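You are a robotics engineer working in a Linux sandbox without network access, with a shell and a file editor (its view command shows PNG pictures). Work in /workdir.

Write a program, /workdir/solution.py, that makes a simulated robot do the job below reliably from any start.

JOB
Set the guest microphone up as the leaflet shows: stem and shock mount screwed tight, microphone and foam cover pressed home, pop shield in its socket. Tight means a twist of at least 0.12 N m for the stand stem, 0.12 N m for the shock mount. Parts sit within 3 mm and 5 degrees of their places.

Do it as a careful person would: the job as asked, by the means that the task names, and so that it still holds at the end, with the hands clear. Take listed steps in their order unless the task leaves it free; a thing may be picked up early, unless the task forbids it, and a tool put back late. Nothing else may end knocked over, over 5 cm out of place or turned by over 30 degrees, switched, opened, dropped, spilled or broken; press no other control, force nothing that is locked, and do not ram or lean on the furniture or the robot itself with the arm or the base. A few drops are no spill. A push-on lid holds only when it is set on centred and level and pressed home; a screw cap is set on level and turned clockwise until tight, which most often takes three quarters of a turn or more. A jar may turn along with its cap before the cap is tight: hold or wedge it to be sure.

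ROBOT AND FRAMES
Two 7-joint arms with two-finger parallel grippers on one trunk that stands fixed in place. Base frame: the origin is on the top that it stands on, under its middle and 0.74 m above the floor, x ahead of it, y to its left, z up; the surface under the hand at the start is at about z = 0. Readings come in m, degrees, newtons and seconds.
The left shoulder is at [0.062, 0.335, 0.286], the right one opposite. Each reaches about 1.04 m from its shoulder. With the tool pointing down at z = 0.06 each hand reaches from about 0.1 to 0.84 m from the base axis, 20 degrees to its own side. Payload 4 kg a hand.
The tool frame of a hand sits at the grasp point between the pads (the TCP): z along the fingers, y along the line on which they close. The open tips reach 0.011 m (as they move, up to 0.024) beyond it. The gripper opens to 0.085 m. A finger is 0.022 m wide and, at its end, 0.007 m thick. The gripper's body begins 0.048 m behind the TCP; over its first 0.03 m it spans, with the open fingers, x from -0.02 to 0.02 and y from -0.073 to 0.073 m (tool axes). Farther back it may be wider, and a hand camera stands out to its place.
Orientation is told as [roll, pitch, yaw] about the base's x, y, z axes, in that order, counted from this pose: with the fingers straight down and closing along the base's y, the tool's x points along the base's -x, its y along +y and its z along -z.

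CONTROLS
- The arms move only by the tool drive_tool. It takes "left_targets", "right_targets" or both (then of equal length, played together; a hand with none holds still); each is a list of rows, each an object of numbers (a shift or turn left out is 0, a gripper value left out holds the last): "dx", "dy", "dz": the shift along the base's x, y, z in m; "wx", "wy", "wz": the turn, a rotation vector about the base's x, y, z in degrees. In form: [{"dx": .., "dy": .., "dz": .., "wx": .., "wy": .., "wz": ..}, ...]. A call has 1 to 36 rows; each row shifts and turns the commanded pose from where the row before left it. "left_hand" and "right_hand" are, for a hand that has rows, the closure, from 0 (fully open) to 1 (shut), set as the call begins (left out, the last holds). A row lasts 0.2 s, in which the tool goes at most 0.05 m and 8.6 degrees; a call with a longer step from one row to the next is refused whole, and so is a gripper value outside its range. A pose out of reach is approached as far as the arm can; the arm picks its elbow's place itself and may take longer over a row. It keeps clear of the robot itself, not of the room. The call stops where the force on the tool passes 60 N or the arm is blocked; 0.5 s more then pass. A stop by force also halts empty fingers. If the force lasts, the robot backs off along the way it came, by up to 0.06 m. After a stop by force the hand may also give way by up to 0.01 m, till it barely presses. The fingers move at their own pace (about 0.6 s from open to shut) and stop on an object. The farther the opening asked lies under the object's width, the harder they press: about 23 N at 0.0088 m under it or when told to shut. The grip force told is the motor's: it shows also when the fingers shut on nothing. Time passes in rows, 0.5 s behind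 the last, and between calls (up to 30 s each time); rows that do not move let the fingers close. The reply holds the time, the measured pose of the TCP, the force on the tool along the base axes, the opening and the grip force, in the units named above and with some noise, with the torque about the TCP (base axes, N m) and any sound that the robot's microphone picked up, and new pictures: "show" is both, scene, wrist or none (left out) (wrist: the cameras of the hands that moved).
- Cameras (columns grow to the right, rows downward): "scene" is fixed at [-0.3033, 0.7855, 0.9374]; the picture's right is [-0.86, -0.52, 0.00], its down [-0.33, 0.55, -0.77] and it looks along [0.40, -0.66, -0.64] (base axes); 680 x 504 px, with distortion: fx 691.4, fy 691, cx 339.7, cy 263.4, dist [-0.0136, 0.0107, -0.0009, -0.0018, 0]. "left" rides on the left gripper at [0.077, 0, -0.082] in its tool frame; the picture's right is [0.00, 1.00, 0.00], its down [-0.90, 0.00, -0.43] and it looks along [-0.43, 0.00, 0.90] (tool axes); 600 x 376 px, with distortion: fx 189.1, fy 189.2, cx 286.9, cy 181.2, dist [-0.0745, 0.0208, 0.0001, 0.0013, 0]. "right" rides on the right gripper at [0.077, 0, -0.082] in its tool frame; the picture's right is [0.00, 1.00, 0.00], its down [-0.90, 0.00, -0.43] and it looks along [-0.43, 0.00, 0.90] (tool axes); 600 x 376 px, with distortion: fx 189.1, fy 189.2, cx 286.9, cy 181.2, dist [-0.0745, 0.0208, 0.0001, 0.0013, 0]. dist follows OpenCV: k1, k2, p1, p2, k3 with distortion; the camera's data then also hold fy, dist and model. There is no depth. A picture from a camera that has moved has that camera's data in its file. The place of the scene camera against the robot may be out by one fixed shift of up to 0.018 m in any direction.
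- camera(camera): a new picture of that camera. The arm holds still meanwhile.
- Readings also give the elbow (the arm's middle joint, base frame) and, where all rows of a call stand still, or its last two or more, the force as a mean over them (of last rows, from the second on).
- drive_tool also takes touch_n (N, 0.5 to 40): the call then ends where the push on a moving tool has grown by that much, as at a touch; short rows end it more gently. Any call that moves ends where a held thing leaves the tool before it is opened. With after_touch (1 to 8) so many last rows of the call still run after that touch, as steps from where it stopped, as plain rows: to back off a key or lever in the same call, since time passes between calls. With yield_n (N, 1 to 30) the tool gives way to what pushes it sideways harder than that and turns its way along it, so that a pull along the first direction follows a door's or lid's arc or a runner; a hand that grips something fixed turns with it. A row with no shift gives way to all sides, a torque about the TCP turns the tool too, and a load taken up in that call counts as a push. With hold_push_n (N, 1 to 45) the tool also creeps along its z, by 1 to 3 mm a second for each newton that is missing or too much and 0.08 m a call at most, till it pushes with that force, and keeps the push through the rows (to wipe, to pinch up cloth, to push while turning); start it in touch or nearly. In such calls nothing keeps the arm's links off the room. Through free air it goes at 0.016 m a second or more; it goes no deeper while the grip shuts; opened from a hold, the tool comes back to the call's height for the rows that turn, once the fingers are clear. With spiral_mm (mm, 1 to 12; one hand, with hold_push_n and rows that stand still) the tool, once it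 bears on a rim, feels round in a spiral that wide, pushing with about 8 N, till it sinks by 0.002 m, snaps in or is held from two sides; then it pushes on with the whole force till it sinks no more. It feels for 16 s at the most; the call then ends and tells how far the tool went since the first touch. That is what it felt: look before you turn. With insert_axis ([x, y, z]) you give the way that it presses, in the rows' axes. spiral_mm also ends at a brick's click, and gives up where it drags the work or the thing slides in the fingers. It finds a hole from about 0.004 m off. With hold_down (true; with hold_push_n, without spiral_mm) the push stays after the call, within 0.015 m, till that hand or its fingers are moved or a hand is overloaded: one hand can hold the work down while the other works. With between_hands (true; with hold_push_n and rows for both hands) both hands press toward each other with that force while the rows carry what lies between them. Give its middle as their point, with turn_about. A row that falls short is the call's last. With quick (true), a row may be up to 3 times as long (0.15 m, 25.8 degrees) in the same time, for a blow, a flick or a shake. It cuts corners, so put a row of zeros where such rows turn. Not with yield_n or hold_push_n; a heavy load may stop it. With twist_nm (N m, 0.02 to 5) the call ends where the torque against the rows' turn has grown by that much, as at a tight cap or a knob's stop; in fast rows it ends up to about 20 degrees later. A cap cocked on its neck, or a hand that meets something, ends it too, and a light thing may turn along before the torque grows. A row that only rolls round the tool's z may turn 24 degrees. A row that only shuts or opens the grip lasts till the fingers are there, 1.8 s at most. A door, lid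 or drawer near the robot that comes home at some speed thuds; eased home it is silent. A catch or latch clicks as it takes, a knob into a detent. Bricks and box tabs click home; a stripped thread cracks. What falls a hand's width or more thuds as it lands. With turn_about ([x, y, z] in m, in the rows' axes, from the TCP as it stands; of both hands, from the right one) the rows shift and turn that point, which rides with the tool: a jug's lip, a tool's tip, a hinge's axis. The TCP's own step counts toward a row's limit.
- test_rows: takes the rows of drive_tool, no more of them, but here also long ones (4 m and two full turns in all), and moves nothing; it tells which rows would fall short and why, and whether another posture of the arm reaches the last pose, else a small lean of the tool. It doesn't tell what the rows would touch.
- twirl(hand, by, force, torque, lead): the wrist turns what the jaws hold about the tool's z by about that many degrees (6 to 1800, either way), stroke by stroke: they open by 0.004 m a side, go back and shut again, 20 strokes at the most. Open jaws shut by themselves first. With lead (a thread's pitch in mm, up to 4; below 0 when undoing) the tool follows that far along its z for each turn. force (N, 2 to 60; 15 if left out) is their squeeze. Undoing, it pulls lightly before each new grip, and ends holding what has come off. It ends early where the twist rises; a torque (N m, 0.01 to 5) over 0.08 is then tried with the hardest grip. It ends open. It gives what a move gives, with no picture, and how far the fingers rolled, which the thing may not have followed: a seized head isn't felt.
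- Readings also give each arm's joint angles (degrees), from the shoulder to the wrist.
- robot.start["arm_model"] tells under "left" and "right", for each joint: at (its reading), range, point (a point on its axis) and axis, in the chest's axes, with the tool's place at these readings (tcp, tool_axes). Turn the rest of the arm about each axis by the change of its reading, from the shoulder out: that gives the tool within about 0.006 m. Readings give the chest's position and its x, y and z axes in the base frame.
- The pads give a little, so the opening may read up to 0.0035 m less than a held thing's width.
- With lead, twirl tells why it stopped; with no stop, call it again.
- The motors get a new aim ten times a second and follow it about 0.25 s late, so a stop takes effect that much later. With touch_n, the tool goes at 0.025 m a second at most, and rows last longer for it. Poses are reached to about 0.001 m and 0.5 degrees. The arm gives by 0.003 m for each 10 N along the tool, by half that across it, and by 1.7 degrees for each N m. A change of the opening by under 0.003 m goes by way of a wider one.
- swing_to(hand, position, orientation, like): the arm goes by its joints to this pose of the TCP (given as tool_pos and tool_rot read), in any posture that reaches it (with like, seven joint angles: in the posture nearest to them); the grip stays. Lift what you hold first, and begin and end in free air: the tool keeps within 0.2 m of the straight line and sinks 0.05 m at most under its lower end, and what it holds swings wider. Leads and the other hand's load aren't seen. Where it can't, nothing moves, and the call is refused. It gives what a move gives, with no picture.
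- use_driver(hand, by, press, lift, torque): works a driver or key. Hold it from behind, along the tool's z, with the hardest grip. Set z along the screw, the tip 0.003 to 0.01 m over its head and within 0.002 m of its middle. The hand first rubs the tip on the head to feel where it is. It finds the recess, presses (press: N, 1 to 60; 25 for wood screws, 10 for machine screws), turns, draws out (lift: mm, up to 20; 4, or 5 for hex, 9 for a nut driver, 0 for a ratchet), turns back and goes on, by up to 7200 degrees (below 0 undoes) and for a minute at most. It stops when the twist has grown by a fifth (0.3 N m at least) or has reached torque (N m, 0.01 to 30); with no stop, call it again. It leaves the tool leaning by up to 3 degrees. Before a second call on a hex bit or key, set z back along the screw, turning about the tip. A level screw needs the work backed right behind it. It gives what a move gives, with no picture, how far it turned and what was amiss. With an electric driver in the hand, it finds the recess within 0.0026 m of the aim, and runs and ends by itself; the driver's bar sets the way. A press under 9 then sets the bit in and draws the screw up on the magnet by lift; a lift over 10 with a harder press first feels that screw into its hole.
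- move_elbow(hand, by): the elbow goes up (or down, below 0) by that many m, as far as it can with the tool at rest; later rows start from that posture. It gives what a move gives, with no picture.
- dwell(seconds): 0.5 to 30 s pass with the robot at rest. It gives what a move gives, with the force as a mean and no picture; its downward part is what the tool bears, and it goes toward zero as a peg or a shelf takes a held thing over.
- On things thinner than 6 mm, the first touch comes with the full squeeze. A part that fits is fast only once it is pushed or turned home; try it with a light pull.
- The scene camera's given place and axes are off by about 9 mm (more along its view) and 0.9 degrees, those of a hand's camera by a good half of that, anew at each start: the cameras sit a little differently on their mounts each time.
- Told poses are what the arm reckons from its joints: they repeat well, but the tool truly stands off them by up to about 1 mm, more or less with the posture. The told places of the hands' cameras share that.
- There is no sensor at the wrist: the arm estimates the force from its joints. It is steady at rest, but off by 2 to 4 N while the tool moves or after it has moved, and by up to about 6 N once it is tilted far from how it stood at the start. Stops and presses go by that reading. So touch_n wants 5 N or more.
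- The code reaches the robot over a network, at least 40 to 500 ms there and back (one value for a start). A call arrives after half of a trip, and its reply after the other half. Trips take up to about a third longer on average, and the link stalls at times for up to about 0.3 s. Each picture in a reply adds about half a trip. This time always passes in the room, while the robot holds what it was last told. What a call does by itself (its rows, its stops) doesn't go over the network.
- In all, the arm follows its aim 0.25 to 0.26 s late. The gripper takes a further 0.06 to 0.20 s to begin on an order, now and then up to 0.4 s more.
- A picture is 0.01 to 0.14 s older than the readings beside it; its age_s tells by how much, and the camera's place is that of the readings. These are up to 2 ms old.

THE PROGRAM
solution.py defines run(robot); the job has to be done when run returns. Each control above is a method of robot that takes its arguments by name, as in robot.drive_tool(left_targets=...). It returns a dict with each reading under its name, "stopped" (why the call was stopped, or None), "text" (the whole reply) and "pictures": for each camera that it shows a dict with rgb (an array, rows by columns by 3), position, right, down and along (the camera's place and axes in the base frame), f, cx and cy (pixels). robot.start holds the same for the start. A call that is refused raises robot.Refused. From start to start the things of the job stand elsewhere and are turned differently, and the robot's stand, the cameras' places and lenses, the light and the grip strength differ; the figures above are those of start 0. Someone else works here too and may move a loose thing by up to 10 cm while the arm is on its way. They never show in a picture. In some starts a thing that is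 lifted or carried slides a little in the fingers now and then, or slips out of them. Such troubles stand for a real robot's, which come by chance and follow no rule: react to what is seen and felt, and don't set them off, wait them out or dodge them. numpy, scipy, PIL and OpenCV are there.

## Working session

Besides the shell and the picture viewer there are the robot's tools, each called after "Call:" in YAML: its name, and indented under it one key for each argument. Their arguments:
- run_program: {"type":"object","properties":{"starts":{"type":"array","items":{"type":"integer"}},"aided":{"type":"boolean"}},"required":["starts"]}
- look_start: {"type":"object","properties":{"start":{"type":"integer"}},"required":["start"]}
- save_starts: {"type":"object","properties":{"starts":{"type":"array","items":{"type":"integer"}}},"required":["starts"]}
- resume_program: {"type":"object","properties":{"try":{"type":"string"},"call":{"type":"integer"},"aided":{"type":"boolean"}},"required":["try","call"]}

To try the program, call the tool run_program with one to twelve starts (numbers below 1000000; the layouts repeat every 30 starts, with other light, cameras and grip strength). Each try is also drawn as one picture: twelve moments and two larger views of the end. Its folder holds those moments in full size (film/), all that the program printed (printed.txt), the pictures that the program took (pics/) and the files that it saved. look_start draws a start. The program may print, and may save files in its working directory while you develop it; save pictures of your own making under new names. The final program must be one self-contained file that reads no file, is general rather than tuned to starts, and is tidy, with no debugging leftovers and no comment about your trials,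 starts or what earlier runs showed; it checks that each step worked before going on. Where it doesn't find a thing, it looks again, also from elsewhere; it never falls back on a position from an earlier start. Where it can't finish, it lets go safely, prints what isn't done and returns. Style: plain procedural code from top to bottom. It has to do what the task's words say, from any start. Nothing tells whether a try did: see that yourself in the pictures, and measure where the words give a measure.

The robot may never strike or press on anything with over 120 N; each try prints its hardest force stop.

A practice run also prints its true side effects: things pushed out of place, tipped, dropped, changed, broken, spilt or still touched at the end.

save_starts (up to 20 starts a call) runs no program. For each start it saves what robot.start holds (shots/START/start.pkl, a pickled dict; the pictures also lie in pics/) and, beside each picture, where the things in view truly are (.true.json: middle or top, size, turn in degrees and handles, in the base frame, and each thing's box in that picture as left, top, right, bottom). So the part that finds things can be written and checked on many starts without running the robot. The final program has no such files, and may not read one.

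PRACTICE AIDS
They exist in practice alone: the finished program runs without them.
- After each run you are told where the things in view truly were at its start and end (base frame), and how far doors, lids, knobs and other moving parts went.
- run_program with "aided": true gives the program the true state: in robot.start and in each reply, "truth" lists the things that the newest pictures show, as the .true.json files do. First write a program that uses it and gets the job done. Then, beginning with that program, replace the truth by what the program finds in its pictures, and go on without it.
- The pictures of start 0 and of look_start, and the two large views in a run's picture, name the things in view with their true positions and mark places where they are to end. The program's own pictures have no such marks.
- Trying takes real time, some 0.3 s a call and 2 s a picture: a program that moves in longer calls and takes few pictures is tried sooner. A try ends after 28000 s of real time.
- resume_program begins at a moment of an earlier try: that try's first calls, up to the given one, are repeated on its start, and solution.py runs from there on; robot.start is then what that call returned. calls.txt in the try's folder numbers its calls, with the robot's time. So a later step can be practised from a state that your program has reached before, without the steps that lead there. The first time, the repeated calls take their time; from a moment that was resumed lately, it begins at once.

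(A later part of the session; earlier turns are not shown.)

```bash
cd /workdir && cat src/46_finding.py src/50_looking.py
```

```text
# ---------------------------------------------------------------- finding things

CELL = 0.004
SURE = {"foot": 0.55, "stem": 0.33, "mount": 0.55, "mic": 0.42, "foam": 0.6, "shield": 0.5}
SHADE_WEIGHTS = np.float32([0.7, 4, 4])
FLOOR = floor_grid((-0.3, 0.9), (-0.9, 0.9), CELL)


def unscreened(job, view, leave_out=(), leaflet=True):
    """1 where neither the robot nor a known thing shows in the view."""
    mask = view.clear.copy()
    things = dict(job.things, **({job.held.name: held_thing(job)} if job.held else {}))
    shapes = [pixels_of(view, thing, points) for name, thing in things.items() if name not in leave_out
              for points, _ in pieces_of(name)]
    if leaflet and job.leaflet:
        shapes.append(project(view, leaflet_points(job.leaflet, *np.mgrid[-1.03:1.04:0.103, -0.02:1.03:0.052])).reshape(-1, 2))
    for pixels in shapes:
        pixels = pixels[pixels[:, 0] > -999].round().astype(np.int32)
        if len(pixels) > 2:
            cv2.fillConvexPoly(mask, cv2.convexHull(pixels), 0)
            cv2.polylines(mask, [cv2.convexHull(pixels)], True, 0, 3)
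    return mask


def share_in_colour(views, masks, points, colours):
    """For each point, the share of the views seeing it in which it has one of the colours."""
    votes, seen = np.zeros(points.shape[:-1]), np.zeros(points.shape[:-1])
    for view, mask in zip(views, masks):
        pixels = project(view, points)
        shows = sample(mask, pixels)
        votes += shows * sample(np.max([likeness(view.shade, colour) for colour in colours], axis=0), pixels)
        seen += shows
    return votes / (seen + 0.1)


def patches(cells, least):
    """The cells that belong to connected patches of at least that many."""
    _, labels, stats, _ = cv2.connectedComponentsWithStats(cells.astype(np.uint8))
    return cells & (stats[labels, cv2.CC_STAT_AREA] >= least)


def map_table(job, views):
    """Sets job.table: for each cell of the floor, how far inside the table's edge it lies."""
    bare = share_in_colour(views, [view.clear for view in views], FLOOR, ["table"]) > 0.4
    bare = cv2.morphologyEx(bare.astype(np.uint8), cv2.MORPH_OPEN, np.ones((5, 5), np.uint8)) > 0
    hull = cv2.convexHull(cv2.findNonZero(patches(bare, bare.sum() // 5).astype(np.uint8)))
    top = cv2.fillConvexPoly(np.zeros(bare.shape, np.uint8), hull, 1)
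    job.table = cv2.distanceTransform(top, cv2.DIST_L2, 5) * CELL


def find_leaflet(job, views):
    """The leaning sheet, by its lower edge and the lower ends of its sides against the table."""
    across = np.concatenate([np.linspace(-0.9, 0.9, 13), np.repeat([-0.95, 0.95], 5)])
    up = np.concatenate([np.full(13, 0.03), np.tile(np.linspace(0.04, 0.36, 5), 2)])
    beside = np.where(np.arange(23) < 13, across, 1.1 * across), np.where(np.arange(23) < 13, -0.04, up)
    papers = [cv2.dilate(likeness(view.shade, "paper"), np.ones((2, 2))) * view.clear for view in views]
    tables = [likeness(view.shade, "table") * view.clear for view in views]

    def best_of(spots, yaws):
        results = []
        for yaw in yaws:
            sheet = thing_at([0, 0, 0], yaw)
            inner, outer = (spots[:, None] + leaflet_points(sheet, *probes) for probes in ((across, up), beside))
            hits = np.sum([sample(paper, project(view, inner)) * sample(table, project(view, outer))
                           for view, paper, table in zip(views, papers, tables)], axis=0)
            scores = np.tanh(hits).mean(axis=1)
            results.append((scores.max(), yaw, spots[scores.argmax()]))
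        return max(results, key=lambda result: result[0])

    papery = share_in_colour(views, [view.clear for view in views], FLOOR, ["paper"]) > 0.4
    near_paper = cv2.dilate(patches(papery, 30).astype(np.uint8), np.ones((9, 9), np.uint8)) > 0
    spots = FLOOR[::3, ::3][(near_paper & (job.table > 0.06))[::3, ::3]]
    if len(spots):
        _, yaw, spot = best_of(spots, range(-90, 91, 5))
        score, yaw, spot = best_of(spot + floor_grid((-0.03, 0.03), (-0.03, 0.03), CELL).reshape(-1, 3), yaw + np.arange(-5, 6))
        job.leaflet = thing_at(spot, yaw) if score > 0.4 else None


def map_wall(job):
    """The wall stands along the table's edge behind the leaflet."""
    top = FLOOR[job.table > 0]
    turn = cv2.minAreaRect(top[:, :2].astype(np.float32))[2]
    behind = job.leaflet.axes[:, 0] if job.leaflet else heading(0)
    back = max((heading(turn + quarter) for quarter in (0, 90, 180, 270)), key=lambda way: way @ behind)
    middle, along = back * ((top @ back).max() + 0.1), np.cross(UP, back)
    job.wall = np.vstack([chain(middle - along + z * UP, middle + along + z * UP, 0.1) for z in np.arange(0, 0.8, 0.07)])


def map_wood(job, views):
    """Sets job.wood: for each cell, how far inside a wooden board's edge it lies."""
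    wood = share_in_colour(views, [unscreened(job, view) for view in views], FLOOR + BOARD_TOP * UP, ["wood"]) > 0.4
    wood = patches(wood & (job.table > 0), 60).astype(np.uint8)
    wood = cv2.morphologyEx(wood, cv2.MORPH_CLOSE, cv2.getStructuringElement(cv2.MORPH_ELLIPSE, (15, 15)))
    job.wood = cv2.distanceTransform(wood, cv2.DIST_L2, 5) * CELL


def map_boards(job):
    """The boards as balls: their tops, pegs along their middles, and the ring and socket of the shield's block."""
    tops = [(FLOOR[::2, ::2][job.wood[::2, ::2] > inset], z) for inset, z in ((0.005, BOARD_TOP), (0.034, PEG_TOP))]
    shield = job.things.get("shield")
    if shield and stands(shield):
        ends = [shield.base + side * RING_OUT * shield.axes[:, 0] for side in (1, -1)]
        inside = [np.sum(np.linalg.norm(tops[0][0] - end, axis=1) < 0.04) for end in ends]
        tops += [(spot * [1, 1, 0] + 0.013 * ring(10), RING_TOP) for spot in (shield.base, ends[np.argmax(inside)])]
        job.shield_front = unit(shield.base - ends[np.argmax(inside)])
    job.boards = np.vstack([np.column_stack([spots + (z - 0.006) * UP, np.full(len(spots), 0.006)]) for spots, z in tops])


def key_height(name):
    """The height on a part of the middle of its bulk."""
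    return {"foot": 0.02, "mount": 0.036, "shield": DISC_HEIGHT}.get(name, length_of(name) / 2)


def thickness_of(name):
    return np.vstack(PARTS[name].sections)[:, 1].max()


def stances(name):
    """The part standing, and lying, in all its headings; each with the middle of its bulk over the origin."""
    yaws = {"foot": range(0, 360, 6), "shield": range(0, 180, 6)}.get(name, [0])
    level = BOARD_TOP + 0.001 if name == "shield" else 0
    yield [thing_at(level * UP, yaw) for yaw in yaws]
    if name != "foot":
        yield [thing_at(thickness_of(name) * UP - key_height(name) * heading(yaw), yaw, 90)
               for yaw in np.arange(0, 360, min(0.75 / length_of(name), 12))]


def variants(job, view, name, thing):
    """The thing and its look-alikes: end for end, and up on a board."""
    things = [thing]
    if name in ("mount", "foam") or name in ("stem", "mic") and not stands(thing):
        pivot = length_of(name) if stands(thing) else 2 * key_height(name)
        things.append(SimpleNamespace(base=thing.base + pivot * thing.axes[:, 2], axes=thing.axes * [1, -1, -1]))
    sight = view.place - middle_of(name, thing)
    if job.wood[cells_near(middle_of(name, thing), 0.035)].any() and name not in ("foot", "shield"):
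        things += [SimpleNamespace(base=thing.base + sight * BOARD_TOP / sight[2], axes=thing.axes) for thing in things]
    return things


def contrast(view, mask, name, thing, shifts):
    """For each shift of a thing: the share of its outline with its own colour inside and another outside,
    and the share that is in sight."""
    points, normals = outline(view, name, thing, most=32)
    inset = max(0.0035 * view.lens.focal[0] / np.linalg.norm(middle_of(name, thing) - view.place), 1.6)
    pixels = project(view, points @ thing.axes.T + thing.base + shifts[:, None])
    deep, inner, outer = (sample(view.shade, pixels + step * inset * normals) for step in (-2, -1, 1))
    right = np.zeros(pixels.shape[:2])
    painted = np.zeros(len(points), bool)
    for low, high, colour in PARTS[name].paint:
        band = (points[:, 2] >= low) & (points[:, 2] <= high)
        right[:, band] = np.maximum(likeness(inner[:, band], colour), likeness(deep[:, band], colour))
        painted |= band
    steps = [np.linalg.norm((inside - outer) * SHADE_WEIGHTS, axis=2) for inside in (inner, deep)]
    edge = np.clip((steps[0] + np.minimum(steps[1], 3 * steps[0])) / 0.7 - 0.25, 0, 1)
    shows = sample(mask, pixels - inset * normals) * painted / max(painted.sum(), 1)
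    return (shows * right * edge).sum(axis=1), shows.sum(axis=1)


def standing_out(views, masks, name, height):
    """For each cell, how much a blob of the part's colour and no more than its width shows at a height over it."""
    width = 2 * DISC_RADIUS if name == "shield" else 2 * thickness_of(name)
    disc = cv2.getStructuringElement(cv2.MORPH_ELLIPSE, (int(width / CELL) * 2 + 1,) * 2)
    votes, seen = np.zeros((2, *FLOOR.shape[:2]), np.float32)
    for view, mask in zip(views, masks):
        pixels = project(view, FLOOR + height * UP)
        own = np.max([likeness(view.shade, colour) for _, _, colour in PARTS[name].paint], axis=0)
        foreign = np.clip(np.linalg.norm(view.shade * SHADE_WEIGHTS, axis=2) / 0.6 - 0.25, 0, 1)
        shows = sample(mask, pixels)
        votes += shows * cv2.morphologyEx(sample(own * foreign, pixels) * shows, cv2.MORPH_TOPHAT, disc)
        seen += shows
    return cv2.blur(votes / (seen + 0.7), (int(width / CELL / 3) * 2 + 1,) * 2)


def best_place(views, masks, name, options, allowed, near):
    """The best of the options at the allowed cells where the part's colour stands out, with its score."""
    key = options[0].base + key_height(name) * options[0].axes[:, 2]
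    promise = standing_out(views, masks, name, key[2]) * allowed
    enough = max(0.5 * promise.max(), 0.08)
    if near is not None:
        promise[cells_near(near, CELL)] = 1
    best, best_score = None, 0.0
    for _ in range(8):
        row, column = np.unravel_index(promise.argmax(), promise.shape)
        if promise[row, column] < enough:
            break
        tile = np.s_[max(row - 6, 0):row + 7, max(column - 6, 0):column + 7]
        promise[tile] = 0
        middle, shifts = FLOOR[row, column], FLOOR[tile] - FLOOR[row, column]
        sights = [(view, mask) for view, mask in zip(views, masks) if sample(mask, project(view, middle + shifts + key)).mean() > 0.3]
        for option in options:
            thing = SimpleNamespace(base=option.base + middle, axes=option.axes)
            hits, seen = np.zeros((2, *shifts.shape[:2]))
            for view, mask in sights:
                hit, shows = (part.reshape(hits.shape) for part in contrast(view, mask, name, thing, shifts.reshape(-1, 3)))
                hits += (hit + cv2.dilate(hit, np.ones((3, 3)))) / 2
                seen += shows
            scores = allowed[tile] * hits / (seen + 0.3)
            if scores.max() > best_score:
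                best, best_score = SimpleNamespace(base=thing.base + shifts.reshape(-1, 3)[scores.argmax()], axes=thing.axes), scores.max()
    return best, best_score


def guesses(job, views, name, near=None):
    """The best place of a part in each stance, all over the table or near a point, with their scores."""
    masks = [unscreened(job, view, [name]) for view in views]
    allowed = job.table > 0.03
    for spot in job.ruled_out.get(name, []):
        allowed &= ~cells_near(spot, 0.04)
    if near is not None:
        allowed &= cells_near(near, 0.16)
    found = []
    for options in stances(name):
        in_block = name == "shield" and stands(options[0])
        found.append(best_place(views, masks, name, options, allowed & (job.wood > 0.012) if in_block else allowed, near))
    return [(thing, score) for thing, score in found if score > 0.25]


def cells_near(point, distance):
    return np.linalg.norm((FLOOR - point)[..., :2], axis=-1) < distance


def screens_for(job, leave_out):
    things = dict(job.things, **({job.held.name: held_thing(job)} if job.held else {}))
    return np.vstack([np.zeros((0, 4))] + [balls_of(name, thing) for name, thing in things.items() if name not in leave_out])


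def refine(job, views, name, thing, reaches=(8, 4, 2, 1.5)):
    """Fits a resting part to close views; its quality tells, from 0 to 1, how well edges and colours agree.

    A lying part is taken to lie flat, unless it fits much better propped up on something.
    """
    upright = abs(thing.axes[2, 2]) > 0.98
    freedoms = [(0.005, 0.005, 0, 0, 0, 8 * (not upright or name in ("foot", "shield")))]
    freedoms += [] if upright else [(0.005, 0.005, 0.006, 6, 6, 8)]
    screens, mask = screens_for(job, [name]), unscreened(job, views[-1], [name])
    fits = [fit_outline(views, name, thing, freedom, screens, reaches=reaches) for freedom in freedoms]
    for fit in fits:
        hit, shows = contrast(views[-1], mask, name, fit, np.zeros((1, 3)))
        fit.quality = np.mean(fit.match) * np.sqrt(hit[0] / (shows[0] + 0.05))
    propped = fits[-1].quality > fits[0].quality + 0.1 and lowest(balls_of(name, fits[-1])) > -0.003
    return fits[-1] if propped else fits[0]


def recognise(job, view, name, near):
    """The part as a close view shows it near a point, or None."""
    found = guesses(job, [view], name, near)
    fits = [refine(job, [view], name, variant) for thing, score in found if score > 0.6 * max(score for _, score in found)
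            for variant in variants(job, view, name, thing)]
    best = max(fits, key=lambda fit: fit.quality, default=None)
    return best if best and best.quality > SURE[name] else None


def fit_held(job, view):
    """Measures anew how the held part sits in the fingers, where it may have slid or swung; tells whether it shows."""
    held, expected, pose = job.held, held_thing(job), where(job, job.held.hand)
    frame, mask = tool_axes(pose), unscreened(job, view, list(PARTS), leaflet=False)
    slides = np.array([[x, 0, z] for x in np.arange(-0.014, 0.015, 0.002) for z in np.arange(-0.02, 0.021, 0.002)])
    best_score, shifted = -1.0, expected
    for swing_by in np.arange(-15, 15.1, 1.5 if held.name == "shield" else 3):
        turn = frame @ spin(1, swing_by) @ frame.T
        thing = SimpleNamespace(base=pose[:3] + turn @ (expected.base - pose[:3]), axes=turn @ expected.axes)
        hit, shows = contrast(view, mask, held.name, thing, slides @ frame.T)
        scores = hit / (shows + 0.1) - 3 * np.linalg.norm(slides, axis=1) - 0.003 * abs(swing_by)
        if scores.max() > best_score:
            best_score, shifted = scores.max(), SimpleNamespace(base=thing.base + frame @ slides[scores.argmax()], axes=thing.axes)
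    freedom = (0.002, 0.0003, 0.002, 0.2, 1.5, 0) if view.hand == held.hand else (0.002, 0.002, 0.002, 5, 1.5, 1)
    fits = [fit_outline([view], held.name, thing, freedom, np.zeros((0, 4)), frame, (4, 2, 1.5)) for thing in (expected, shifted)]
    fit = fits[1] if fits[1].match[0] > fits[0].match[0] + 0.08 else fits[0]
    if fit.match[0] < 0.3:
        return False
    held.base, held.axes = (fit.base - pose[:3]) @ frame, frame.T @ fit.axes
    return True
# ---------------------------------------------------------------- looking around


def survey(job):
    """Views of the whole table from high up with both hands' cameras."""
    views = []
    for hand in sorted(SIDE, key=lambda hand: hand != job.busy):
        employ(job, hand)
        for x, y, yaw in ((0.25, 0.08, 0), (0.24, 0.3, 90), (0.18, 0.54, 180)):
            pose = np.array([x, y * SIDE[hand], 0.38, yaw * SIDE[hand], 0, 0])
            if room_at(hand, pose, hand_balls(WIDEST), obstacle_balls(job, hand)) > 0.04:
                with contextlib.suppress(Setback):
                    views.append(look_from(job, hand, [pose]))
            if views and job.table is None:
                map_room(job, views)
    if not views:
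        raise Setback("the table could not be looked at")
    return views


def map_room(job, views):
    map_table(job, views)
    find_leaflet(job, views)
    map_wall(job)


def guess_place(job, views, name):
    """Notes the likeliest place of a part in views from high up; standing is likelier than lying."""
    found = guesses(job, views, name)
    if found:
        job.things[name] = max(found, key=lambda guess: guess[1] + 0.06 * stands(guess[0]))[0]
    return bool(found)


def take_stock(job):
    """Maps the table, finds the parts roughly and calibrates both hand cameras on the stand's foot."""
    views = survey(job)
    map_room(job, views)
    map_wood(job, views)
    if not guess_place(job, views, "foot"):
        views = survey(job)
        if not guess_place(job, views, "foot"):
            raise Setback("the stand's foot was not found")
    for hand in {view.hand for view in views}:
        own = [view for view in views if view.hand == hand]
        job.corrections[hand], _ = fit_camera([(job.things["foot"], own)], np.zeros((0, 4)), slack=0.005)
    for name in ("foot", "foam", "shield", "mount", "mic", "stem"):
        guess_place(job, views, name)
    map_boards(job)
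    surveyed = job.things["foot"]
    for hand in sorted(SIDE, key=lambda hand: hand != job.busy):
        with contextlib.suppress(Setback):
            calibrate(job, hand, [(surveyed, [view for view in views if view.hand == hand])])


def calibrate(job, hand, groups):
    """Looks at the foot from several sides until one correction of the camera explains all views."""
    poses = []
    for _ in range(9):
        foot, view = find_stand(job, hand, viewpoints(job, hand, "foot", poses, above=0.05 if poses else 0.14))
        poses.append(view.tool)
        if not groups or gap(foot.base, groups[-1][0].base) > 0.012:
            groups.append((foot, []))
        groups[-1] = (foot, groups[-1][1] + [view])
        correction, agreement = fit_camera(groups, screens_for(job, ["foot"]))
        if agreement < 0.7:
            groups, poses = [], []
            continue
        job.corrections[hand] = correction
        set_stand(job, refine(job, groups[-1][1][-3:], "foot", foot))
        if len(groups[-1][1]) >= 3 and len(poses) >= 4:
            return


def seat_of(job, name):
    foot = job.things["foot"]
    out = SOCKET_OUT if name == "shield" else 0
    return SimpleNamespace(base=foot.base + out * foot.axes[:, 0] + PARTS[name].seat * UP, axes=foot.axes)


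def set_stand(job, foot):
    job.things["foot"] = foot
    for name in job.on_stand:
        job.things[name] = seat_of(job, name)


def stand_in(job, view):
    """Notes where the stand is in this view, be it where it was or nearby; tells whether it shows."""
    foot = refine(job, [view], "foot", job.things["foot"])
    if foot.quality < 0.75:
        for name in job.on_stand:
            del job.things[name]
        anew = recognise(job, view, "foot", foot.base)
        set_stand(job, anew if anew and anew.quality > foot.quality else job.things["foot"])
        foot = refine(job, [view], "foot", job.things["foot"])
    if foot.quality > SURE["foot"]:
        set_stand(job, foot)
    return foot.quality > SURE["foot"]


def find_stand(job, hand, poses):
    """Looks at the stand from the first of the poses, then from higher up and from other sides."""
    view = look_from(job, hand, poses)
    earlier = []
    while not stand_in(job, view):
        if len(earlier) == 3:
            raise Setback("the stand is not where it was")
        view = look_from(job, hand, viewpoints(job, hand, "foot", earlier, above=0.25))
        earlier.append(view.tool)
    return job.things["foot"], view


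def handiest(job, point):
    """The hands in the order in which they suit a point."""
    return sorted(SIDE, key=lambda hand: abs(gap(shoulder(hand), point) - 0.42) - 0.15 * (hand == job.busy))


def look_at(job, name, earlier=(), above=0.05):
    def look(hand):
        return look_from(job, hand, viewpoints(job, hand, name, earlier, above))
    return first_that_works(look, handiest(job, job.things[name].base))


def locate(job, name):
    """Finds a loose part exactly: where it was, else nearby, else anywhere. Gives the close view of it."""
    earlier = []
    for _ in range(10):
        if name not in job.things:
            guess_place(job, survey(job), name)
            earlier = []
            continue
        expected = middle_of(name, job.things[name])
        view = look_at(job, name, earlier, above=(0.05, 0.22, 0.05)[len(earlier)])
        found = recognise(job, view, name, expected)
        if found:
            if name == "shield" and found.axes[:, 0] @ job.shield_front < -0.5:
                found.axes = found.axes * [-1, -1, 1]
            job.things[name] = found
            if len(earlier) != 1 and gap(middle_of(name, found), expected) < 0.03:
                return view
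            earlier = []
        elif len(earlier) < 2:
            earlier.append(view.tool)
        else:
            job.ruled_out.setdefault(name, []).append(expected)
            del job.things[name]
    job.ruled_out.pop(name, None)
    raise Setback(f"the {name} was not found")
```

```bash
cd /workdir; ls dev; cat dev/trace.py dev/sum.sh dev/lg.sh
```

```text
__pycache__
build.py
cal.pkl
cal.py
cam.py
col.pkl
col.py
d1.py
d2.py
d3.py
d4.py
data.py
f1.py
f2.py
f3.py
f4.py
fake.py
hook.py
kin.py
lg.sh
lib.py
lint.py
mkstocks.py
mont.py
par.sh
shape.py
shape2.py
stocks.pkl
sum.sh
t1.py
t2.py
t3.py
trace.py
tri.py
truth.py
v1.py
v2.py
v3.py
v4.py
v5.py
v6.py
# ---- dev trace
_take=take_view
def _plain(t): return dict(base=np.array(t.base),axes=np.array(t.axes))
def take_view(job,hand):
    v=_take(job,hand); d=dict(vars(v)); d['lens']=dict(vars(v.lens)); d['rgb']=cv2.imencode('.png',v.rgb)[1]; d['call']=job.robot.n
    d['truth']=json.loads(json.dumps(TRUTH)); d['held']=dict(vars(job.held)) if job.held else None
    d={k:x for k,x in d.items() if k in ('hand','rgb','lens','tool','told_place','told_axes','robot','call','truth','held')}; d['opening']=opening_of(job,hand)
    d['things']={n:_plain(t) for n,t in job.things.items()}; d['on_stand']=list(job.on_stand); d['corrections']=dict(job.corrections); d['shades']=dict(job.table_shades)
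    d['leaflet']=_plain(job.leaflet) if job.leaflet else None; d['tag']=STACK[-1] if STACK else ''
    with open('views.pkl','ab') as f: pickle.dump(d,f)
    return v
STACK=[]
def _true(n):
    t=TRUTH.get(FULL[n]); return f" TRUE {t['centre']} y{t['yaw']} t{t['tilt']} z{t['foot_top_z'][0]}".replace(', ',',') if t else ''
def _show(n,t):
    if t is None: return 'None'
    m=middle_of(n,t)+(0.0025*t.axes[:,0] if n=='foot' else 0); tilt=np.degrees(np.arccos(np.clip(t.axes[2,2],-1,1)))
    return f"mid{np.round(m,4).tolist()} z{t.base[2]:.4f} y{bearing(t.axes[:,0] if tilt<30 else t.axes[:,2]):.1f} t{tilt:.1f} q{getattr(t,'quality',-1):.2f}".replace(', ',',')+_true(n)
def _held(job):
    h=job.held
    return f"held {h.name} base{np.round(h.base,4).tolist()} axis{np.round(h.axes[:,2],3).tolist()} ".replace(', ',',')+_show(h.name,held_thing(job)) if h else 'empty'
def _wrap(fn,after=None,enter=True):
    f=globals()[fn]
    def g(*a,**k):
        names=[x for x in a if isinstance(x,str)]
        if enter: log('>'*(len(STACK)+1),fn,*names)
        STACK.append(fn); t0=_time.process_time()
        try: r=f(*a,**k)
        except (Setback,Slip) as e:
            if not getattr(e,'told',0): log('!! SETBACK in',fn,*names,':',e); e.told=1
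            raise
        finally: STACK.pop()
        if after: log('  =',fn,*names,after(r,*a),f'cpu{_time.process_time()-t0:.1f}')
        return r
    globals()[fn]=g
def _stock(r,job):
    pickle.dump({k:v for k,v in vars(job).items() if k not in('robot','now')},open('stock.pkl','wb'))
    return ''.join('\n      '+n+' '+_show(n,t) for n,t in job.things.items())
_wrap('take_stock',_stock); _wrap('calibrate',lambda r,job,hand,g:np.round(job.corrections[hand],4).tolist())
_wrap('fit_camera',lambda r,*a:(np.round(r[0],4).tolist(),round(r[1],2)),False)
_wrap('recognise',lambda r,job,v,n,near:_show(n,r),False)
_wrap('stand_in',lambda r,job,v:f"{r} "+_show('foot',job.things['foot']),False)
_wrap('fit_held',lambda r,job,v:f"{r} "+_held(job),False)
_wrap('guess_place',lambda r,job,v,n:_show(n,job.things.get(n)),False)
_wrap('seen_height',lambda r,job,h,n:f"{r:.4f} seat {PARTS[n].seat}"+_true(n),False)
_wrap('take',lambda r,job,n,v:_held(job)); _wrap('line_up',lambda r,job:_show(job.held.name,r[0])+f' turn {r[1]}')
for _n in 'survey locate hand_over install fetch set_down feel_in press_home screw_tight hover_over grip_again regain_footing clear_away'.split(): _wrap(_n)
_wrap('travel',None,False); _wrap('find_stand',None,False)
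#!/bin/bash
for d in $(ls -d /workdir/runs/$1_* | sort -V); do echo -n "${d##*start}: "; grep -E '^!!|^> install|^>+ (set_down|hand_over|survey)|Traceback' $d/log.txt | sed -E 's/!! SETBACK in /!/; s/^> install //; s/^>+ //; s/ : /:/; s/the (left|right) arm did not get through: stopped in row [0-9]+ \([a-z]+ hand\)//; s/ out of the fingers//; s/\bthe //g' | cut -c1-60 | awk '$0!=p{if(p!="")printf "%s%s; ",p,(n>1?" x" n:""); n=0} {p=$0;n++} END{print p}' | cut -c1-${W:-420}; done
#!/bin/bash
# lg.sh rundir [from] [to] : compact log
sed -n "${2:-1},${3:-\$}p" /workdir/runs/$1/log.txt | sed -E 's/ j\[[^]]*\]//; s/rows: //; s/stopped in row [0-9]+ \([a-z]+ hand\): //; s/\{.(left|right) hand out of reach.*/SHORT/; s/,show: [a-z]+//; s/-?\b0\.0([],])/0\1/g; s/\b0\.([0-9])/.\1/g' | cut -c1-${W:-230}
```

```bash
cd /workdir && W=600 dev/sum.sh 022; for s in 1 2 4 5 3; do echo == $s; grep -E 'seen_height|twirl' runs/022_start$s/log.txt | cut -c1-200 | head -24 | sed -E 's/ j\[[^]]*\]//' | cut -c1-190 | tail -16; done
```

```text
1: survey; stem; !install stem:stem is not home; stem; !install stem:stem is not home; stem; !install stem:stem is not home; stem; !install stem:stem is not home; stem; !install stem:stem is not home; stem; !install stem:stem is not home; stem; !install stem:stem is not home; stem; mount; mic; foam; shield
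2: survey; stem; !install stem:stem is not home; stem; !install stem:stem is not home; stem; !install stem:stem is not home; stem; !install stem:stem is not home; stem; !install stem:stem is not home; stem; !install stem:stem is not home; stem; !install stem:stem is not home; stem; !install stem:stem is not home; stem; !install stem:stem is not home; stem; !install stem:stem is not home
3: survey; stem; mount; mic; foam; shield
4: survey; stem; !install stem:stem is not home; stem; !install stem:stem is not home; stem; !install stem:stem is not home; stem; !install stem:stem is not home; stem; !install stem:stem is not home; stem; !install stem:stem is not home; stem; !install stem:stem is not home; stem; !install stem:stem is not home; stem; !install stem:stem is not home; stem; !install stem:stem is not home
5: survey; stem; mount; !take mount:mount is no longer where it was; mount; mic; foam; shield
6: survey; stem; !take stem:no way to do it within reach; stem; mount; mic; foam; shield
7: survey; stem; mount; mic; foam; shield
8: survey; stem; mount; mic; foam; shield
9: survey; stem; mount; mic; foam; shield; !travel right:no free way for right hand; shield; !travel right:no free way for right hand; shield; !travel right:no free way for right hand; shield; !travel right:no free way for right hand; shield; !travel right:no free way for right hand; shield; !travel right:no free way for right hand; shield; !travel right:right hand cannot rise; shield; !travel right:right hand cannot rise; !regain_footing:right arm did not get through: out of reach; shield; !travel right:right hand cannot rise; !regain_footing:right arm did not get through: out of reach; shield; 
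10: survey; stem; mount; mic; foam; shield
11: survey; stem; mount; mic; set_down; !travel right:no free way for right hand x3; foam; shield
12: survey; stem; !travel right:stem slipped; stem; set_down; !set_down:no way to do it within reach; stem; set_down; !set_down:no way to do it within reach; stem; set_down; !set_down:no way to do it within reach; stem; set_down; !set_down:no way to do it within reach; stem; set_down; !set_down:no way to do it within reach; stem; set_down; !set_down:no way to do it within reach; stem; set_down; !set_down:no way to do it within reach; stem; set_down; !set_down:no way to do it within reach; stem; set_down; !set_down:no way to do it within reach; set_down; !set_down:no way to do it within reach
== 1
157 [466.9] twirl l {by: 160,force: 20,torque: 0.2,lead: 1.5} -> p[0.2589,-0.2248,0.0723] r[0.2,-0.6,-45.2] F[0.2,0.8,0.1] M[-0.16,-0.09,0.08] o0.0344  {'fingers rolled': 160
160 [487.1] twirl l {by: 160,force: 20,torque: 0.2,lead: 1.5} -> p[0.2584,-0.2251,0.0711] r[-0.1,0.2,16.3] F[-1.2,0.5,0.9] M[0.11,-0.21,-0.05] o0.0344 the twist at the wrist r
163 [501.3] twirl l {by: 160,force: 20,torque: 0.2,lead: 1.5} -> p[0.2588,-0.225,0.0713] r[-0.1,0.3,110.4] F[-0.7,-0.3,0.4] M[-0.02,-0.23,-0.05] o0.0344 the twist at the wrist ros
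  = seen_height left stem 0.0345 seat 0.026 TRUE [0.259,-0.225,0.062] y-99.0 t0 z0.026 cpu0.3
  = seen_height left stem 0.0338 seat 0.026 TRUE [0.259,-0.225,0.062] y-99.0 t0 z0.026 cpu0.2
173 [522.5] twirl l {by: 160,force: 20,torque: 0.2,lead: 1.5} -> p[0.2596,-0.2256,0.0713] r[0.0,0.2,109.5] F[-0.2,0.3,1.2] M[0.1,-0.03,0.1] o0.0344 the twist at the wrist rose to
176 [535.1] twirl l {by: 160,force: 20,torque: 0.2,lead: 1.5} -> p[0.2592,-0.2253,0.0717] r[0.0,0.2,108.7] F[0.5,0.5,0.1] M[-0.12,0.11,-0.15] o0.0344 the twist at the wrist rose 
  = seen_height left stem 0.0352 seat 0.026 TRUE [0.259,-0.225,0.062] y-100.0 t0 z0.026 cpu0.2
  = seen_height left stem 0.0356 seat 0.026 TRUE [0.259,-0.225,0.062] y-100.0 t0 z0.026 cpu0.2
186 [556.6] twirl l {by: 160,force: 20,torque: 0.2,lead: 1.5} -> p[0.2591,-0.2259,0.0711] r[0.0,0.1,110.0] F[-1.0,1.1,-0.6] M[-0.1,-0.06,0.06] o0.0344 the twist at the wrist ros
189 [569.0] twirl l {by: 160,force: 20,torque: 0.2,lead: 1.5} -> p[0.2592,-0.2252,0.071] r[0.0,0.1,113.1] F[-0.5,0.2,1.3] M[-0.04,-0.21,-0.01] o0.0344 the twist at the wrist ros
  = seen_height left stem 0.0353 seat 0.026 TRUE [0.259,-0.225,0.062] y-101.0 t0 z0.026 cpu0.2
  = seen_height left stem 0.0370 seat 0.026 TRUE [0.259,-0.225,0.062] y-101.0 t0 z0.026 cpu0.3
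199 [590.1] twirl l {by: 160,force: 20,torque: 0.2,lead: 1.5} -> p[0.259,-0.2259,0.0716] r[0.0,0.1,110.0] F[-0.1,-0.4,1.1] M[0.19,-0.05,0.0] o0.0344 the twist at the wrist rose 
202 [602.7] twirl l {by: 160,force: 20,torque: 0.2,lead: 1.5} -> p[0.2591,-0.2255,0.0717] r[0.0,0.0,109.8] F[-0.6,0.4,-0.1] M[0.16,0.07,-0.19] o0.0344 the twist at the wrist ros
  = seen_height left stem 0.0360 seat 0.026 TRUE [0.259,-0.225,0.062] y-101.0 t0 z0.026 cpu0.2
== 2
145 [442.2] twirl l {by: 160,force: 20,torque: 0.2,lead: 1.5} -> p[0.2847,-0.1773,0.0719] r[0.1,-0.1,-41.3] F[1.3,-0.5,-0.1] M[0.07,0.15,0.27] o0.0347  {'fingers rolled': 160
148 [462.8] twirl l {by: 160,force: 20,torque: 0.2,lead: 1.5} -> p[0.2849,-0.1768,0.0718] r[-0.1,-0.4,20.8] F[-1.9,0.8,-0.6] M[-0.11,-0.35,0.1] o0.0343 the twist at the wrist 
151 [477.7] twirl l {by: 160,force: 20,torque: 0.2,lead: 1.5} -> p[0.2846,-0.1769,0.0712] r[-0.1,0.0,114.5] F[0.7,2.3,-1.7] M[-0.3,-0.07,0.15] o0.0347 the twist at the wrist ros
  = seen_height left stem 0.0373 seat 0.026 TRUE [0.284,-0.177,0.062] y-17.0 t0 z0.026 cpu0.3
  = seen_height left stem 0.0384 seat 0.026 TRUE [0.284,-0.177,0.062] y-17.0 t0 z0.026 cpu0.2
161 [501.5] twirl l {by: 160,force: 20,torque: 0.2,lead: 1.5} -> p[0.2845,-0.1771,0.0717] r[-0.1,-0.2,113.6] F[0.7,2.1,0.8] M[-0.18,0.14,0.15] o0.0347 the twist at the wrist ros
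164 [514.8] twirl l {by: 160,force: 20,torque: 0.2,lead: 1.5} -> p[0.2844,-0.177,0.0714] r[-0.2,-0.3,113.5] F[0.7,1.6,-0.3] M[-0.26,-0.11,0.05] o0.0347 the twist at the wrist ro
  = seen_height left stem 0.0371 seat 0.026 TRUE [0.284,-0.177,0.062] y-18.0 t0 z0.026 cpu0.3
  = seen_height left stem 0.0362 seat 0.026 TRUE [0.284,-0.177,0.062] y-18.0 t0 z0.026 cpu0.3
174 [538.7] twirl l {by: 160,force: 20,torque: 0.2,lead: 1.5} -> p[0.2846,-0.1773,0.0709] r[-0.1,0.3,103.4] F[0.7,0.5,0.0] M[-0.19,-0.05,0.26] o0.0343 the twist at the wrist ros
177 [552.2] twirl l {by: 160,force: 20,torque: 0.2,lead: 1.5} -> p[0.2844,-0.1762,0.0716] r[0.0,-0.2,105.1] F[0.9,0.3,0.4] M[-0.17,0.04,0.0] o0.0343 the twist at the wrist rose 
  = seen_height left stem 0.0383 seat 0.026 TRUE [0.284,-0.177,0.062] y-18.0 t0 z0.026 cpu0.2
  = seen_height left stem 0.0372 seat 0.026 TRUE [0.284,-0.177,0.062] y-18.0 t0 z0.026 cpu0.2
187 [575.9] twirl l {by: 160,force: 20,torque: 0.2,lead: 1.5} -> p[0.2844,-0.1763,0.0712] r[-0.2,0.2,103.9] F[-0.5,1.4,-0.7] M[-0.12,-0.15,0.09] o0.0343 the twist at the wrist 
190 [589.2] twirl l {by: 160,force: 20,torque: 0.2,lead: 1.5} -> p[0.2844,-0.1763,0.071] r[-0.1,-0.2,104.2] F[0.1,1.7,-1.7] M[-0.31,-0.1,-0.02] o0.0343 the twist at the wrist r
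  = seen_height left stem 0.0371 seat 0.026 TRUE [0.284,-0.177,0.062] y-18.0 t0 z0.026 cpu0.2
== 4
138 [454.7] twirl l {by: 160,force: 20,torque: 0.2,lead: 1.5} -> p[0.2612,-0.2687,0.0721] r[-0.1,-0.1,-49.2] F[-0.6,-0.6,1.1] M[-0.12,0.02,-0.02] o0.0344  {'fingers rolled': 
141 [475.7] twirl l {by: 160,force: 20,torque: 0.2,lead: 1.5} -> p[0.261,-0.2686,0.0705] r[0.2,0.2,11.5] F[0.2,-0.4,-0.5] M[-0.11,-0.06,-0.07] o0.0348 the twist at the wrist r
144 [491.2] twirl l {by: 160,force: 20,torque: 0.2,lead: 1.5} -> p[0.2606,-0.2684,0.0712] r[0.1,0.2,106.0] F[1.1,0.7,0.2] M[-0.31,0.26,-0.1] o0.0348 the twist at the wrist rose t
  = seen_height left stem 0.0339 seat 0.026 TRUE [0.262,-0.269,0.062] y37.0 t0 z0.026 cpu0.3
  = seen_height left stem 0.0332 seat 0.026 TRUE [0.262,-0.269,0.062] y37.0 t0 z0.026 cpu0.3
154 [515.8] twirl l {by: 160,force: 20,torque: 0.2,lead: 1.5} -> p[0.2605,-0.2679,0.071] r[0.0,-0.1,105.1] F[0.1,0.4,0.0] M[-0.31,0.12,-0.05] o0.0348 the twist at the wrist rose 
157 [529.7] twirl l {by: 160,force: 20,torque: 0.2,lead: 1.5} -> p[0.2608,-0.2686,0.0712] r[-0.1,-0.1,105.9] F[-0.1,1.0,0.3] M[-0.39,-0.03,-0.07] o0.0348 the twist at the wrist r
  = seen_height left stem 0.0360 seat 0.026 TRUE [0.261,-0.269,0.062] y37.0 t0 z0.026 cpu0.2
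  = seen_height left stem 0.0325 seat 0.026 TRUE [0.261,-0.269,0.062] y37.0 t0 z0.026 cpu0.3
167 [554.6] twirl l {by: 160,force: 20,torque: 0.2,lead: 1.5} -> p[0.2611,-0.2689,0.0715] r[-0.1,-0.2,105.8] F[-0.4,0.7,0.1] M[-0.26,-0.06,-0.15] o0.0348 the twist at the wrist r
170 [568.2] twirl l {by: 160,force: 20,torque: 0.2,lead: 1.5} -> p[0.2609,-0.269,0.0715] r[-0.2,-0.2,106.4] F[1.0,0.4,0.5] M[-0.28,0.28,-0.09] o0.0348 the twist at the wrist rose
  = seen_height left stem 0.0345 seat 0.026 TRUE [0.261,-0.269,0.062] y37.0 t0 z0.026 cpu0.2
  = seen_height left stem 0.0336 seat 0.026 TRUE [0.261,-0.269,0.062] y37.0 t0 z0.026 cpu0.2
180 [593.1] twirl l {by: 160,force: 20,torque: 0.2,lead: 1.5} -> p[0.2608,-0.2682,0.071] r[-0.1,-0.2,105.7] F[-1.1,0.3,1.3] M[-0.28,-0.04,-0.07] o0.0348 the twist at the wrist ro
183 [606.9] twirl l {by: 160,force: 20,torque: 0.2,lead: 1.5} -> p[0.2608,-0.2683,0.0711] r[-0.1,-0.2,106.0] F[-0.3,-0.1,-0.2] M[-0.23,-0.1,-0.14] o0.0348 the twist at the wrist 
  = seen_height left stem 0.0331 seat 0.026 TRUE [0.261,-0.269,0.062] y37.0 t0 z0.026 cpu0.2
== 5
155 [498.8] twirl r {by: 160,force: 20,torque: 0.2,lead: 1.5} -> p[0.2783,0.1735,0.0717] r[-0.1,0.0,93.3] F[-0.6,0.4,1.4] M[-0.05,-0.14,-0.09] o0.0343  {'fingers rolled': 16
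158 [519.1] twirl r {by: 160,force: 20,torque: 0.2,lead: 1.5} -> p[0.2782,0.173,0.071] r[0.2,0.2,155.4] F[-1.4,-0.5,1.1] M[0.11,-0.04,-0.13] o0.0348 the twist at the wrist ros
161 [533.7] twirl r {by: 160,force: 20,torque: 0.2,lead: 1.5} -> p[0.2778,0.1726,0.0711] r[0.1,0.0,-113.8] F[-0.5,1.2,-0.1] M[-0.08,0.02,-0.21] o0.0343 the twist at the wrist
  = seen_height right stem 0.0284 seat 0.026 TRUE [0.278,0.173,0.062] y11.0 t0 z0.026 cpu0.3
  = seen_height left mount 0.0934 seat 0.086 TRUE [0.279,0.174,0.116] y66.0 t0 z0.092 cpu0.2
220 [651.0] twirl l {by: 160,force: 20,torque: 0.2,lead: 1.5} -> p[0.2782,0.1736,0.1302] r[0.0,0.1,-16.9] F[0.2,-1.5,0.0] M[0.29,0.14,-0.17] o0.0663  {'fingers rolled': 160.
223 [664.3] twirl l {by: 160,force: 20,torque: 0.2,lead: 1.5} -> p[0.2787,0.1733,0.1289] r[0.0,0.0,-17.0] F[1.6,1.2,-0.1] M[-0.06,0.12,-0.17] o0.0689  {'fingers rolled': 160
226 [677.6] twirl l {by: 160,force: 20,torque: 0.2,lead: 1.5} -> p[0.2788,0.1736,0.1282] r[0.1,0.1,-16.5] F[1.3,-1.0,-0.8] M[0.21,0.3,-0.21] o0.0684  {'fingers rolled': 160.
229 [691.2] twirl l {by: 160,force: 20,torque: 0.2,lead: 1.5} -> p[0.2788,0.1732,0.1269] r[0.0,-0.1,-17.0] F[1.2,-0.9,-0.8] M[0.39,0.19,0.02] o0.0663  {'fingers rolled': 160
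232 [704.5] twirl l {by: 160,force: 20,torque: 0.2,lead: 1.5} -> p[0.2792,0.1738,0.1271] r[-0.5,0.0,-16.8] F[2.0,-0.4,-0.6] M[0.17,0.38,-0.23] o0.0689  {'fingers rolled': 16
235 [717.8] twirl l {by: 160,force: 20,torque: 0.2,lead: 1.5} -> p[0.2777,0.1739,0.1264] r[-0.2,-0.3,-16.6] F[1.0,-2.0,-0.7] M[0.24,0.39,-0.17] o0.0681  {'fingers rolled': 1
238 [731.2] twirl l {by: 160,force: 20,torque: 0.2,lead: 1.5} -> p[0.2786,0.1738,0.1251] r[-0.1,-0.1,-17.0] F[2.3,-0.3,-0.5] M[0.13,0.36,-0.14] o0.0663  {'fingers rolled': 1
241 [744.6] twirl l {by: 160,force: 20,torque: 0.2,lead: 1.5} -> p[0.2788,0.1736,0.1249] r[0.2,0.2,-16.7] F[2.0,0.7,-1.1] M[-0.06,0.34,-0.01] o0.0689  {'fingers rolled': 160
244 [765.6] twirl l {by: 160,force: 20,torque: 0.2,lead: 1.5} -> p[0.2782,0.1735,0.1243] r[-0.3,-0.3,42.4] F[1.0,0.1,-1.0] M[-0.07,0.1,-0.09] o0.0681 the twist at the wrist ro
247 [780.7] twirl l {by: 160,force: 20,torque: 0.2,lead: 1.5} -> p[0.2785,0.1736,0.1239] r[-0.1,-0.2,139.2] F[0.7,-0.7,0.1] M[0.08,0.18,-0.26] o0.0671 the twist at the wrist ros
  = seen_height left mount 0.0873 seat 0.086 TRUE [0.278,0.174,0.11] y61.0 t0 z0.086 cpu0.2
== 3
160 [457.9] twirl r {by: 160,force: 20,torque: 0.2,lead: 1.5} -> p[0.2775,-0.0272,0.072] r[0.1,-0.1,78.8] F[2.6,0.9,0.1] M[-0.28,0.34,-0.07] o0.0349  {'fingers rolled': 160
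163 [478.3] twirl r {by: 160,force: 20,torque: 0.2,lead: 1.5} -> p[0.2772,-0.0276,0.0721] r[-0.1,0.0,140.1] F[0.2,1.7,-0.1] M[-0.25,0.11,-0.05] o0.0349 the twist at the wris
166 [492.6] twirl r {by: 160,force: 20,torque: 0.2,lead: 1.5} -> p[0.2775,-0.0275,0.071] r[-0.1,0.1,-128.2] F[1.0,0.8,1.5] M[-0.12,-0.05,-0.1] o0.0349 the twist at the wrist
  = seen_height right stem 0.0296 seat 0.026 TRUE [0.278,-0.027,0.062] y-71.0 t0 z0.026 cpu0.3
  = seen_height right mount 0.0928 seat 0.086 TRUE [0.278,-0.028,0.116] y-157.0 t0 z0.092 cpu0.2
199 [550.9] twirl r {by: 160,force: 20,torque: 0.2,lead: 1.5} -> p[0.2771,-0.0267,0.13] r[-0.3,0.4,78.8] F[1.6,0.6,0.0] M[-0.24,0.21,-0.08] o0.0688  {'fingers rolled': 160.
202 [563.6] twirl r {by: 160,force: 20,torque: 0.2,lead: 1.5} -> p[0.277,-0.028,0.1295] r[0.3,0.2,79.2] F[1.5,1.8,0.4] M[-0.37,0.15,0.05] o0.0677  {'fingers rolled': 160.0,
205 [576.2] twirl r {by: 160,force: 20,torque: 0.2,lead: 1.5} -> p[0.2769,-0.0273,0.1279] r[0.0,-0.2,79.2] F[1.0,1.2,-0.3] M[-0.23,0.01,0.08] o0.0684  {'fingers rolled': 16
208 [588.9] twirl r {by: 160,force: 20,torque: 0.2,lead: 1.5} -> p[0.2765,-0.0282,0.1283] r[-0.4,-0.2,79.0] F[2.0,1.5,0.9] M[-0.35,0.28,-0.06] o0.0688  {'fingers rolled': 1
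211 [601.7] twirl r {by: 160,force: 20,torque: 0.2,lead: 1.5} -> p[0.2767,-0.0282,0.1266] r[-0.1,-0.1,78.9] F[1.7,1.7,0.4] M[-0.36,0.18,-0.12] o0.0673  {'fingers rolled': 1
214 [614.3] twirl r {by: 160,force: 20,torque: 0.2,lead: 1.5} -> p[0.2766,-0.0277,0.1261] r[0.0,0.0,79.3] F[2.7,0.9,-0.3] M[-0.27,0.35,-0.07] o0.0688  {'fingers rolled': 16
217 [627.0] twirl r {by: 160,force: 20,torque: 0.2,lead: 1.5} -> p[0.2764,-0.0287,0.126] r[0.0,0.0,79.1] F[1.5,1.2,0.4] M[-0.14,0.04,-0.04] o0.0684  {'fingers rolled': 160.
220 [639.6] twirl r {by: 160,force: 20,torque: 0.2,lead: 1.5} -> p[0.2766,-0.027,0.1248] r[-0.1,0.1,78.8] F[1.7,2.3,0.9] M[-0.46,0.15,-0.12] o0.0662  {'fingers rolled': 160
223 [660.0] twirl r {by: 160,force: 20,torque: 0.2,lead: 1.5} -> p[0.2767,-0.0272,0.1244] r[0.2,0.2,141.3] F[2.0,2.8,-1.2] M[-0.45,0.19,0.11] o0.0688 the twist at the wrist ro
226 [674.5] twirl r {by: 160,force: 20,torque: 0.2,lead: 1.5} -> p[0.2766,-0.0275,0.1248] r[-0.3,-0.2,-124.5] F[2.1,0.8,0.2] M[-0.3,0.37,-0.15] o0.0691 the twist at the wrist
  = seen_height right mount 0.0870 seat 0.086 TRUE [0.277,-0.027,0.11] y-157.0 t0 z0.086 cpu0.3
```

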